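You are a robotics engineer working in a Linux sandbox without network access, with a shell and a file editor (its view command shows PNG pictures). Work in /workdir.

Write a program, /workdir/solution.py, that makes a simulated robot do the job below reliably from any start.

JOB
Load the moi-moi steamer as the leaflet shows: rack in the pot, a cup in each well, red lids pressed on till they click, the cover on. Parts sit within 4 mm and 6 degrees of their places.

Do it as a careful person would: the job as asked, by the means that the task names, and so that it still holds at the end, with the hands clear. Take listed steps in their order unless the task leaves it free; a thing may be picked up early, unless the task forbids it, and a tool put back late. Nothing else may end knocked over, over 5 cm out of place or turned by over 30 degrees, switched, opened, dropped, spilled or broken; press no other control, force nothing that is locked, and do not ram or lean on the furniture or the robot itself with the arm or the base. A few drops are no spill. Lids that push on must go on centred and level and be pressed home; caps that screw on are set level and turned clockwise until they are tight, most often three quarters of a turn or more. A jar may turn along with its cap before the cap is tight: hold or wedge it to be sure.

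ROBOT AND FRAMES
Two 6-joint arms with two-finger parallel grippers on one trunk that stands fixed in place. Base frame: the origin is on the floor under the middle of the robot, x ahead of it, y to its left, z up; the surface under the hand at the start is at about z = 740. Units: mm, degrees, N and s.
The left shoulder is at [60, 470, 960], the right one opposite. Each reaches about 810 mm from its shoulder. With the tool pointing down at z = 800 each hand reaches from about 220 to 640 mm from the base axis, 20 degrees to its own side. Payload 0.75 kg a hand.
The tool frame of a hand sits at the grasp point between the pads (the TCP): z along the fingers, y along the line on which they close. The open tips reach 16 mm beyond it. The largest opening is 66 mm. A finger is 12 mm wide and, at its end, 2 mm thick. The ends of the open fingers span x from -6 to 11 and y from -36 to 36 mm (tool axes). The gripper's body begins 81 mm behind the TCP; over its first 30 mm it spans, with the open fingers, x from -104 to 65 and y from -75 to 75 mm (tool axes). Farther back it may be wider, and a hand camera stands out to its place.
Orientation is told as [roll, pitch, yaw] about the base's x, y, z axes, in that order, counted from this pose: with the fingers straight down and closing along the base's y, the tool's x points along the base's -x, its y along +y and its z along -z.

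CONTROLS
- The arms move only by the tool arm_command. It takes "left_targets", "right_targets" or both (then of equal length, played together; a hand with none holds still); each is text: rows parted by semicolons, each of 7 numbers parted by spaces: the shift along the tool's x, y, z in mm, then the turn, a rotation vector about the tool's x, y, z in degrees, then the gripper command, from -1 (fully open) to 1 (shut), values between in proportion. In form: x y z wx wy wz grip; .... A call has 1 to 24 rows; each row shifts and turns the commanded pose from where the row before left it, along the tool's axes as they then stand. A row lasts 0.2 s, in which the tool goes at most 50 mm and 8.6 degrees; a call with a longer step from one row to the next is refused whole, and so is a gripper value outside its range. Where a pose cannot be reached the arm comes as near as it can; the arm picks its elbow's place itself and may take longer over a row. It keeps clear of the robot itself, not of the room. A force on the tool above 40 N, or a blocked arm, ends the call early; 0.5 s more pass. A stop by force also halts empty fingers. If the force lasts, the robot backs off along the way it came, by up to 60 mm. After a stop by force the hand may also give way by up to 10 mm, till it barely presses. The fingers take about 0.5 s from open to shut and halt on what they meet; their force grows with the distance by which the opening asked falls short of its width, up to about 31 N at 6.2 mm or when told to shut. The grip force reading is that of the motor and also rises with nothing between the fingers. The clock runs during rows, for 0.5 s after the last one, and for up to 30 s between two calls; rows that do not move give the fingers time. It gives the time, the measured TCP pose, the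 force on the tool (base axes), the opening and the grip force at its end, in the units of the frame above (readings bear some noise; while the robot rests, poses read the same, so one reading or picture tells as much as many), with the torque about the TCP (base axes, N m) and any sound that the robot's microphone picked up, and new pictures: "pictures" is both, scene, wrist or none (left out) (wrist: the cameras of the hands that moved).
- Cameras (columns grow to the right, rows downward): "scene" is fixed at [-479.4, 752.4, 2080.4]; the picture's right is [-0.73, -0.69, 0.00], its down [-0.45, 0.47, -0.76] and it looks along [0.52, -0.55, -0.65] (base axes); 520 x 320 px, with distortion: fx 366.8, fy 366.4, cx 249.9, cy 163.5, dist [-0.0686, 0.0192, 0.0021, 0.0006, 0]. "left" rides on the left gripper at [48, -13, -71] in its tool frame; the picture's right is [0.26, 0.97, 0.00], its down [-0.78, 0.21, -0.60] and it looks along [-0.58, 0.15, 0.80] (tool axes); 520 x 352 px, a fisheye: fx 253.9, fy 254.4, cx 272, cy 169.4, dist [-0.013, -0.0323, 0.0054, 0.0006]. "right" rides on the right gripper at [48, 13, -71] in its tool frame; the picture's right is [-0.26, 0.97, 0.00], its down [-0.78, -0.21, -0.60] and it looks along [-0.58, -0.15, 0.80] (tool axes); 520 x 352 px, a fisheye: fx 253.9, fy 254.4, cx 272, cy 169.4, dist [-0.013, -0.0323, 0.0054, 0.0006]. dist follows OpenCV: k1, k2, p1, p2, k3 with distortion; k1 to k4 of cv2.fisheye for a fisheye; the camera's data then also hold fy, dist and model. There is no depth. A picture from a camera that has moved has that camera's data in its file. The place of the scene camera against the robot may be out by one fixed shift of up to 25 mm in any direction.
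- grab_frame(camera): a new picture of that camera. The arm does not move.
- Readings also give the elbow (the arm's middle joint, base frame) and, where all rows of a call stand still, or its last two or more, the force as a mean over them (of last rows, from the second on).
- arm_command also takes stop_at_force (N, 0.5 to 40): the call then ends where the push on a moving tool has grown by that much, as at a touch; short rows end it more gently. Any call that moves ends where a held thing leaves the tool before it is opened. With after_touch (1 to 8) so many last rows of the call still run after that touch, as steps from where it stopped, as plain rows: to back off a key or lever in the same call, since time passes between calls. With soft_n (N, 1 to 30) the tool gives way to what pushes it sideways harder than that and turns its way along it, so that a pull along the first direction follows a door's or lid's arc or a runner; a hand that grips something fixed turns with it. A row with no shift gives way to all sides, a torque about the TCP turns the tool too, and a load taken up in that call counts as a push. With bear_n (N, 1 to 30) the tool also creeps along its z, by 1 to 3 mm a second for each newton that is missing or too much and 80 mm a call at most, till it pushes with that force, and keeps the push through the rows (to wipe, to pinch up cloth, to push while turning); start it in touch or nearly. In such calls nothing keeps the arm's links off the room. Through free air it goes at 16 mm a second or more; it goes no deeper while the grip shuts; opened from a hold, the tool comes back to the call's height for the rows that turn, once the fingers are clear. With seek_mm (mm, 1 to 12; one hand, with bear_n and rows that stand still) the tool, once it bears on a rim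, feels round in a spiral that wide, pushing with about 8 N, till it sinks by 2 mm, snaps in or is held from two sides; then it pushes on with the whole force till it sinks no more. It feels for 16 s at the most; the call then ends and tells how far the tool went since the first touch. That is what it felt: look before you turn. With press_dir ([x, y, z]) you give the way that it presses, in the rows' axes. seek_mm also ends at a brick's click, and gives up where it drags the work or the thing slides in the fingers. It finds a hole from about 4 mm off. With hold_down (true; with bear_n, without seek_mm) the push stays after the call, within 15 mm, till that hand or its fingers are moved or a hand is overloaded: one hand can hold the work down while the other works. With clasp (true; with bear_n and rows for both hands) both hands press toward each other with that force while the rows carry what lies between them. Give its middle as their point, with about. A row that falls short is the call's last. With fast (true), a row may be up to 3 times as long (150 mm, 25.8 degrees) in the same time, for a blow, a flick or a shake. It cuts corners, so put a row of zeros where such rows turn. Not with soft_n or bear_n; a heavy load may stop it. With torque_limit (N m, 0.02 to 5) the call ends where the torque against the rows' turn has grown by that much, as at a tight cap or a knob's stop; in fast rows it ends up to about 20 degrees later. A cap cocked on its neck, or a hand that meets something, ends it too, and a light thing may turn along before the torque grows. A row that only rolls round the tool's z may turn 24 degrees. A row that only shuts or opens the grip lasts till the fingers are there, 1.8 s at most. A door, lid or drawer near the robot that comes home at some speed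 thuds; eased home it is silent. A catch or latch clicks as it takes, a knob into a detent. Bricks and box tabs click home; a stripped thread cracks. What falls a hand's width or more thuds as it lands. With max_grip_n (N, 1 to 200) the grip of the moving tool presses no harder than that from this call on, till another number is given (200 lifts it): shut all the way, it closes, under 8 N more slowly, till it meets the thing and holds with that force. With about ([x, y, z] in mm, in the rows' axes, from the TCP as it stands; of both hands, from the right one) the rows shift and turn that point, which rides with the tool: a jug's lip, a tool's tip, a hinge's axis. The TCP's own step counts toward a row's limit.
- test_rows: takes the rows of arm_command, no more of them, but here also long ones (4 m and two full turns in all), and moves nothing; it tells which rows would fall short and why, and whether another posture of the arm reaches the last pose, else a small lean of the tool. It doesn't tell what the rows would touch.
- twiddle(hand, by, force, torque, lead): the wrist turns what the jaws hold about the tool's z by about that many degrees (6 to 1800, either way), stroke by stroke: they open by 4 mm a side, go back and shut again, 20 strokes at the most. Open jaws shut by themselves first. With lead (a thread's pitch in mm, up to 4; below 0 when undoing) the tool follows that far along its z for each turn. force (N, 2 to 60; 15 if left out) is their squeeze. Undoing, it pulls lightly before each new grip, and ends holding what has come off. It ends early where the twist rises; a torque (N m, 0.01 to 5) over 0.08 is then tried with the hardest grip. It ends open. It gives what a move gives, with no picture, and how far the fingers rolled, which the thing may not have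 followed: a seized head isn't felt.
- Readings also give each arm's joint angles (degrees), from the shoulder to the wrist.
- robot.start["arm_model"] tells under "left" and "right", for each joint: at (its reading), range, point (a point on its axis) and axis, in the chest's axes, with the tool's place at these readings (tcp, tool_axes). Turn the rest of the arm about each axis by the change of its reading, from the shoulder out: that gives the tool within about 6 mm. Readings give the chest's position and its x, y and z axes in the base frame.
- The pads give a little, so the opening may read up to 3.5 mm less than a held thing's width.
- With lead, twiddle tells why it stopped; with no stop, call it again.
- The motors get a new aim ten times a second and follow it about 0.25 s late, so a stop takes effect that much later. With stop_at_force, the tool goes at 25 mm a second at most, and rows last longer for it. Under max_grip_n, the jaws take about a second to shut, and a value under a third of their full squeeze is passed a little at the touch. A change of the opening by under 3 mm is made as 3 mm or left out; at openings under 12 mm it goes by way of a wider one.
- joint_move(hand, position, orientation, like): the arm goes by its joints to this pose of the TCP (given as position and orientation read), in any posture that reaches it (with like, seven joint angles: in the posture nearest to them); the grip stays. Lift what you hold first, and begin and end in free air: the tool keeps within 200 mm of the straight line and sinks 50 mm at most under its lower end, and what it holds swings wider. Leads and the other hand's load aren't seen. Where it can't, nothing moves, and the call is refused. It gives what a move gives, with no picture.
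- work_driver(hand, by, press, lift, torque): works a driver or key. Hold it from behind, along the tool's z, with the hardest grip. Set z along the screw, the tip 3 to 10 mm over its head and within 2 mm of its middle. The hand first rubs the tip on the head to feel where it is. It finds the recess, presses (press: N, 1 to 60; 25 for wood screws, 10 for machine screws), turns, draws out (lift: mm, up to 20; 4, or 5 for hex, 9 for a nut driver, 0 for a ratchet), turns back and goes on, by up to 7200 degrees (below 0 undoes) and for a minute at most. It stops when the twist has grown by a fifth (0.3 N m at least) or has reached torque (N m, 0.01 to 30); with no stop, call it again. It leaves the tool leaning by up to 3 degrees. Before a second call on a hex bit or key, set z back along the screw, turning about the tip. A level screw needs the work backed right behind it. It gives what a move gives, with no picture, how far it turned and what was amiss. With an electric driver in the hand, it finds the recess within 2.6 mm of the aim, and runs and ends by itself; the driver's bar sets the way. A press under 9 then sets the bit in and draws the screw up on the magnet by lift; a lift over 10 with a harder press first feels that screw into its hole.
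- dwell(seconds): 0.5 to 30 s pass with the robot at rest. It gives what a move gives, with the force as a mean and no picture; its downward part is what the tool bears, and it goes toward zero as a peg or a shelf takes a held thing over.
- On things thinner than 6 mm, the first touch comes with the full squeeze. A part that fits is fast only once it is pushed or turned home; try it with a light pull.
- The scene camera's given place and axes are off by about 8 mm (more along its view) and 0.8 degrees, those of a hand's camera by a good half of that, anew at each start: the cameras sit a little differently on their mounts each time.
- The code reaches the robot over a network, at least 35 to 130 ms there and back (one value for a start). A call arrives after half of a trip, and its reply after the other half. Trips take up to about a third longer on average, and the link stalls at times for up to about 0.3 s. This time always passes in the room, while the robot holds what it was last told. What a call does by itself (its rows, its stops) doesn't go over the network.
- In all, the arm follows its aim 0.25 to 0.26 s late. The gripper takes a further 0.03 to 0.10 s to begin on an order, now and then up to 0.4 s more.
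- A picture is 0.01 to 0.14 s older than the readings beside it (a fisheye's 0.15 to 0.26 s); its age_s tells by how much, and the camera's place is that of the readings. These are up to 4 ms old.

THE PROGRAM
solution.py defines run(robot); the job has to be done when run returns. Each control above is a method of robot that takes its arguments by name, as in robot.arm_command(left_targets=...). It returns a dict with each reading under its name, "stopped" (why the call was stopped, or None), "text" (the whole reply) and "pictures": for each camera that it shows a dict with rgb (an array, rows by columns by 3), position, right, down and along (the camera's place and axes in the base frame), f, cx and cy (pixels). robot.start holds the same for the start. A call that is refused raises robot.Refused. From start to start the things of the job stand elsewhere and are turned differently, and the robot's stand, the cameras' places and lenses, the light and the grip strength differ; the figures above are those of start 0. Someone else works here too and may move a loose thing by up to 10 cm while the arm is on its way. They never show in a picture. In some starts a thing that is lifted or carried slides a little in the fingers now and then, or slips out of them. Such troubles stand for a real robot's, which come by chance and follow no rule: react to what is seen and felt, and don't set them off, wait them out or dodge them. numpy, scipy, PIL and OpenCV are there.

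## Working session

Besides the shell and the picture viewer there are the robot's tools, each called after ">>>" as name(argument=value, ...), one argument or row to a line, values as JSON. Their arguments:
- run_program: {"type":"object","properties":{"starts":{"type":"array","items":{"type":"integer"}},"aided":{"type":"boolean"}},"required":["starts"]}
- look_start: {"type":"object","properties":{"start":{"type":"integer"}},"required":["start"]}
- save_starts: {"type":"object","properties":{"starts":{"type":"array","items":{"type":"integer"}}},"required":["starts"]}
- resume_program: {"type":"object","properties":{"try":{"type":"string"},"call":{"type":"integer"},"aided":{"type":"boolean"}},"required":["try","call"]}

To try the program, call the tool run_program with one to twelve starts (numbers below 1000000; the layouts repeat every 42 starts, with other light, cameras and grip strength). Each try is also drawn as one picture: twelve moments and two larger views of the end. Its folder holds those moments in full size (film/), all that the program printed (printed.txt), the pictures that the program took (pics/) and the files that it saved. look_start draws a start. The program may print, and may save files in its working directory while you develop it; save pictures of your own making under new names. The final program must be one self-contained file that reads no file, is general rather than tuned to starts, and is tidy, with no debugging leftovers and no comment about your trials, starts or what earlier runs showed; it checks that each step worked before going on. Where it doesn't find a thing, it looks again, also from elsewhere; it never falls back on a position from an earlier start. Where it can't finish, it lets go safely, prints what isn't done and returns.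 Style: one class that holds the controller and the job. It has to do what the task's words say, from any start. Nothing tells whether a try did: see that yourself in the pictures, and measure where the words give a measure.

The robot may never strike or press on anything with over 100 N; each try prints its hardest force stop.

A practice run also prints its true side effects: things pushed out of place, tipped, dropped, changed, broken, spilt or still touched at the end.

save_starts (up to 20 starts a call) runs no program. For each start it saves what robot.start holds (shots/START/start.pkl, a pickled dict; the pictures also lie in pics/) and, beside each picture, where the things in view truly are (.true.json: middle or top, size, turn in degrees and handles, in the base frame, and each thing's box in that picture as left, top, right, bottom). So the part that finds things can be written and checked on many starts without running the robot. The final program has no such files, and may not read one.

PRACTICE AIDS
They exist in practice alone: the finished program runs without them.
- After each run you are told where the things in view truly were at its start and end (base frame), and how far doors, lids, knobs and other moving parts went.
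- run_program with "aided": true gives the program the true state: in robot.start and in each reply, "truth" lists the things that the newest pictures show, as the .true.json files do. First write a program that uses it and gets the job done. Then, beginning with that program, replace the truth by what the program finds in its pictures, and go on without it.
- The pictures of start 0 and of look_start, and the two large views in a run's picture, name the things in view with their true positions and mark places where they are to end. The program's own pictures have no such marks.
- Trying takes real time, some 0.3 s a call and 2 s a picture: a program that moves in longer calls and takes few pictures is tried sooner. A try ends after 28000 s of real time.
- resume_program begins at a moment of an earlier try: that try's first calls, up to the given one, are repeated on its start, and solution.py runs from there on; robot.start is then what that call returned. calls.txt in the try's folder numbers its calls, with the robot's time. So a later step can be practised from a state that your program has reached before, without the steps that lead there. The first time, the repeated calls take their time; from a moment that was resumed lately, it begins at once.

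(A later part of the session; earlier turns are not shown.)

View /workdir/runs/043_start3057/film.png

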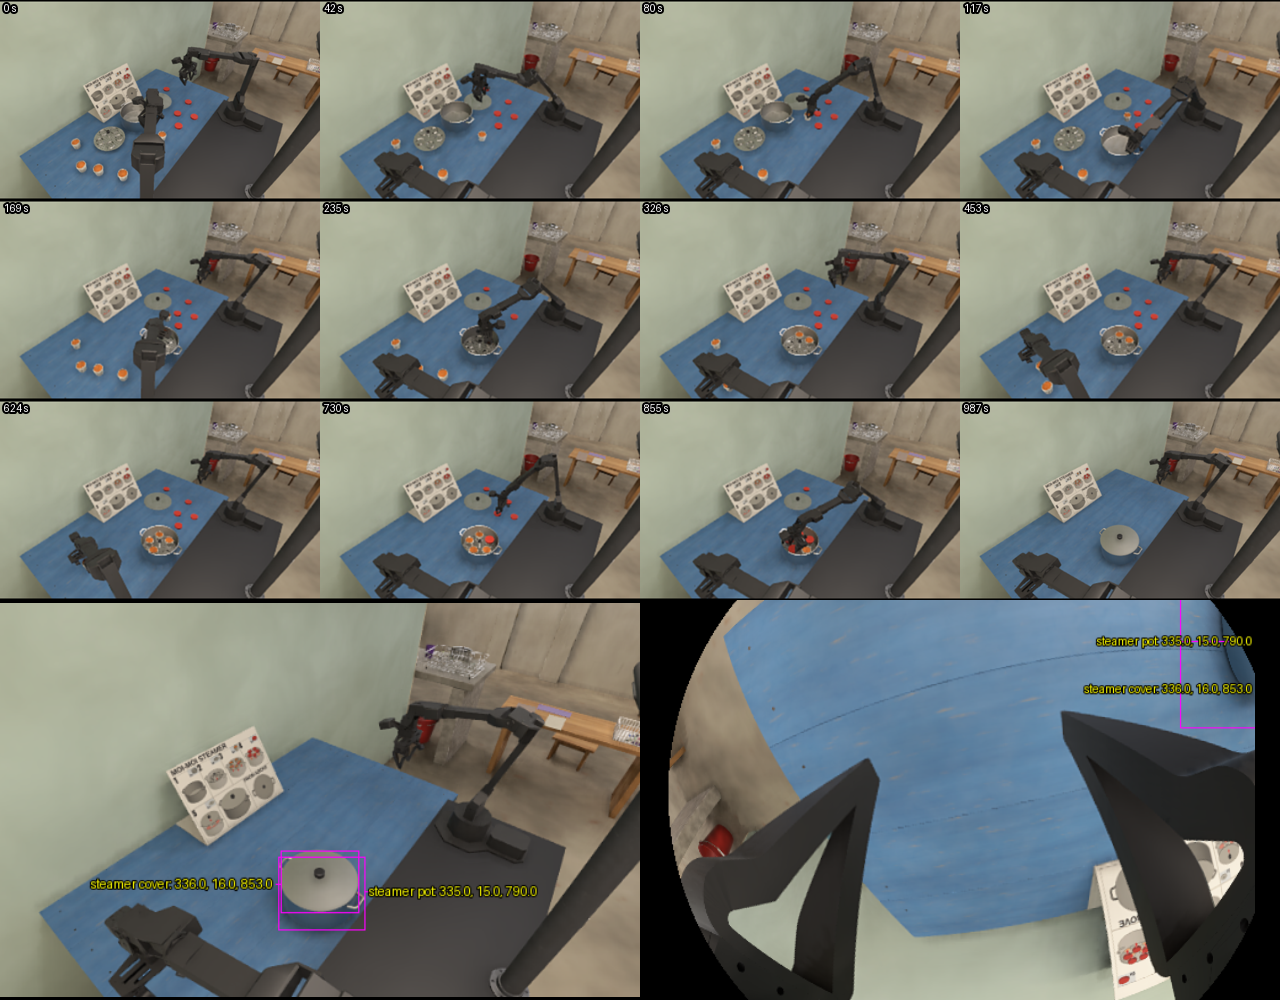

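View /tmp/slips.png

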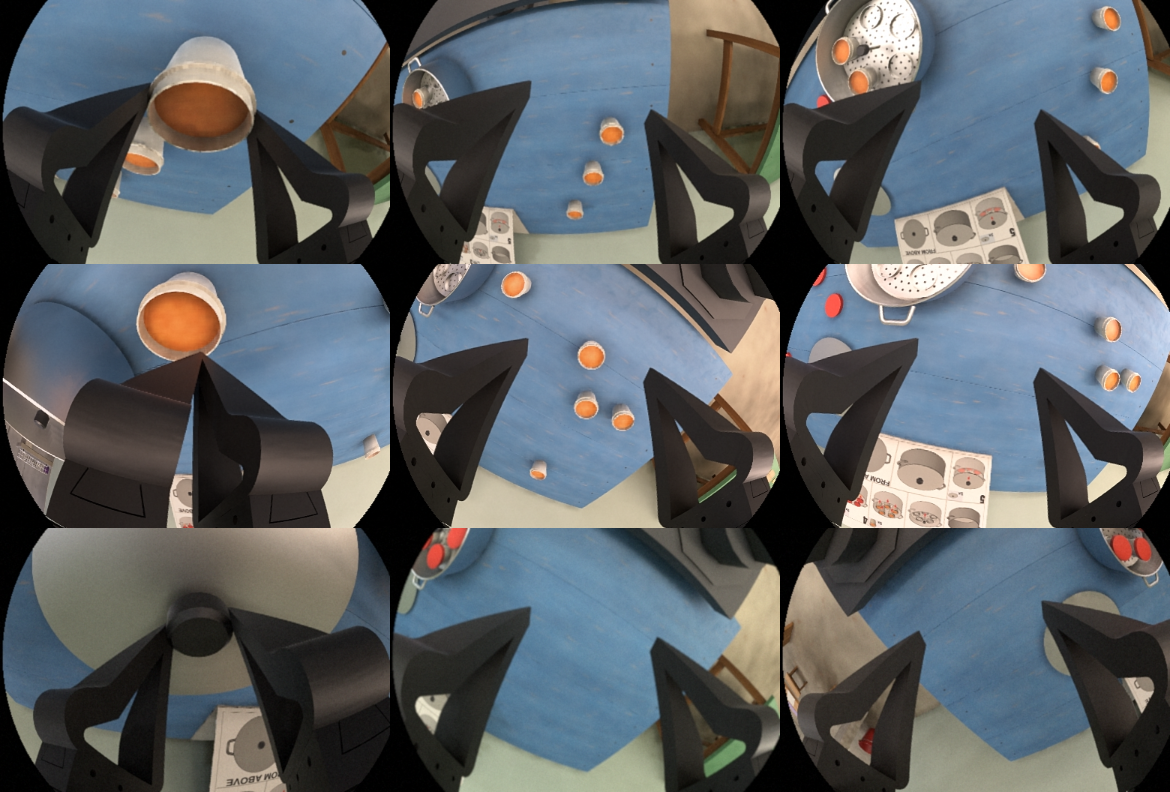

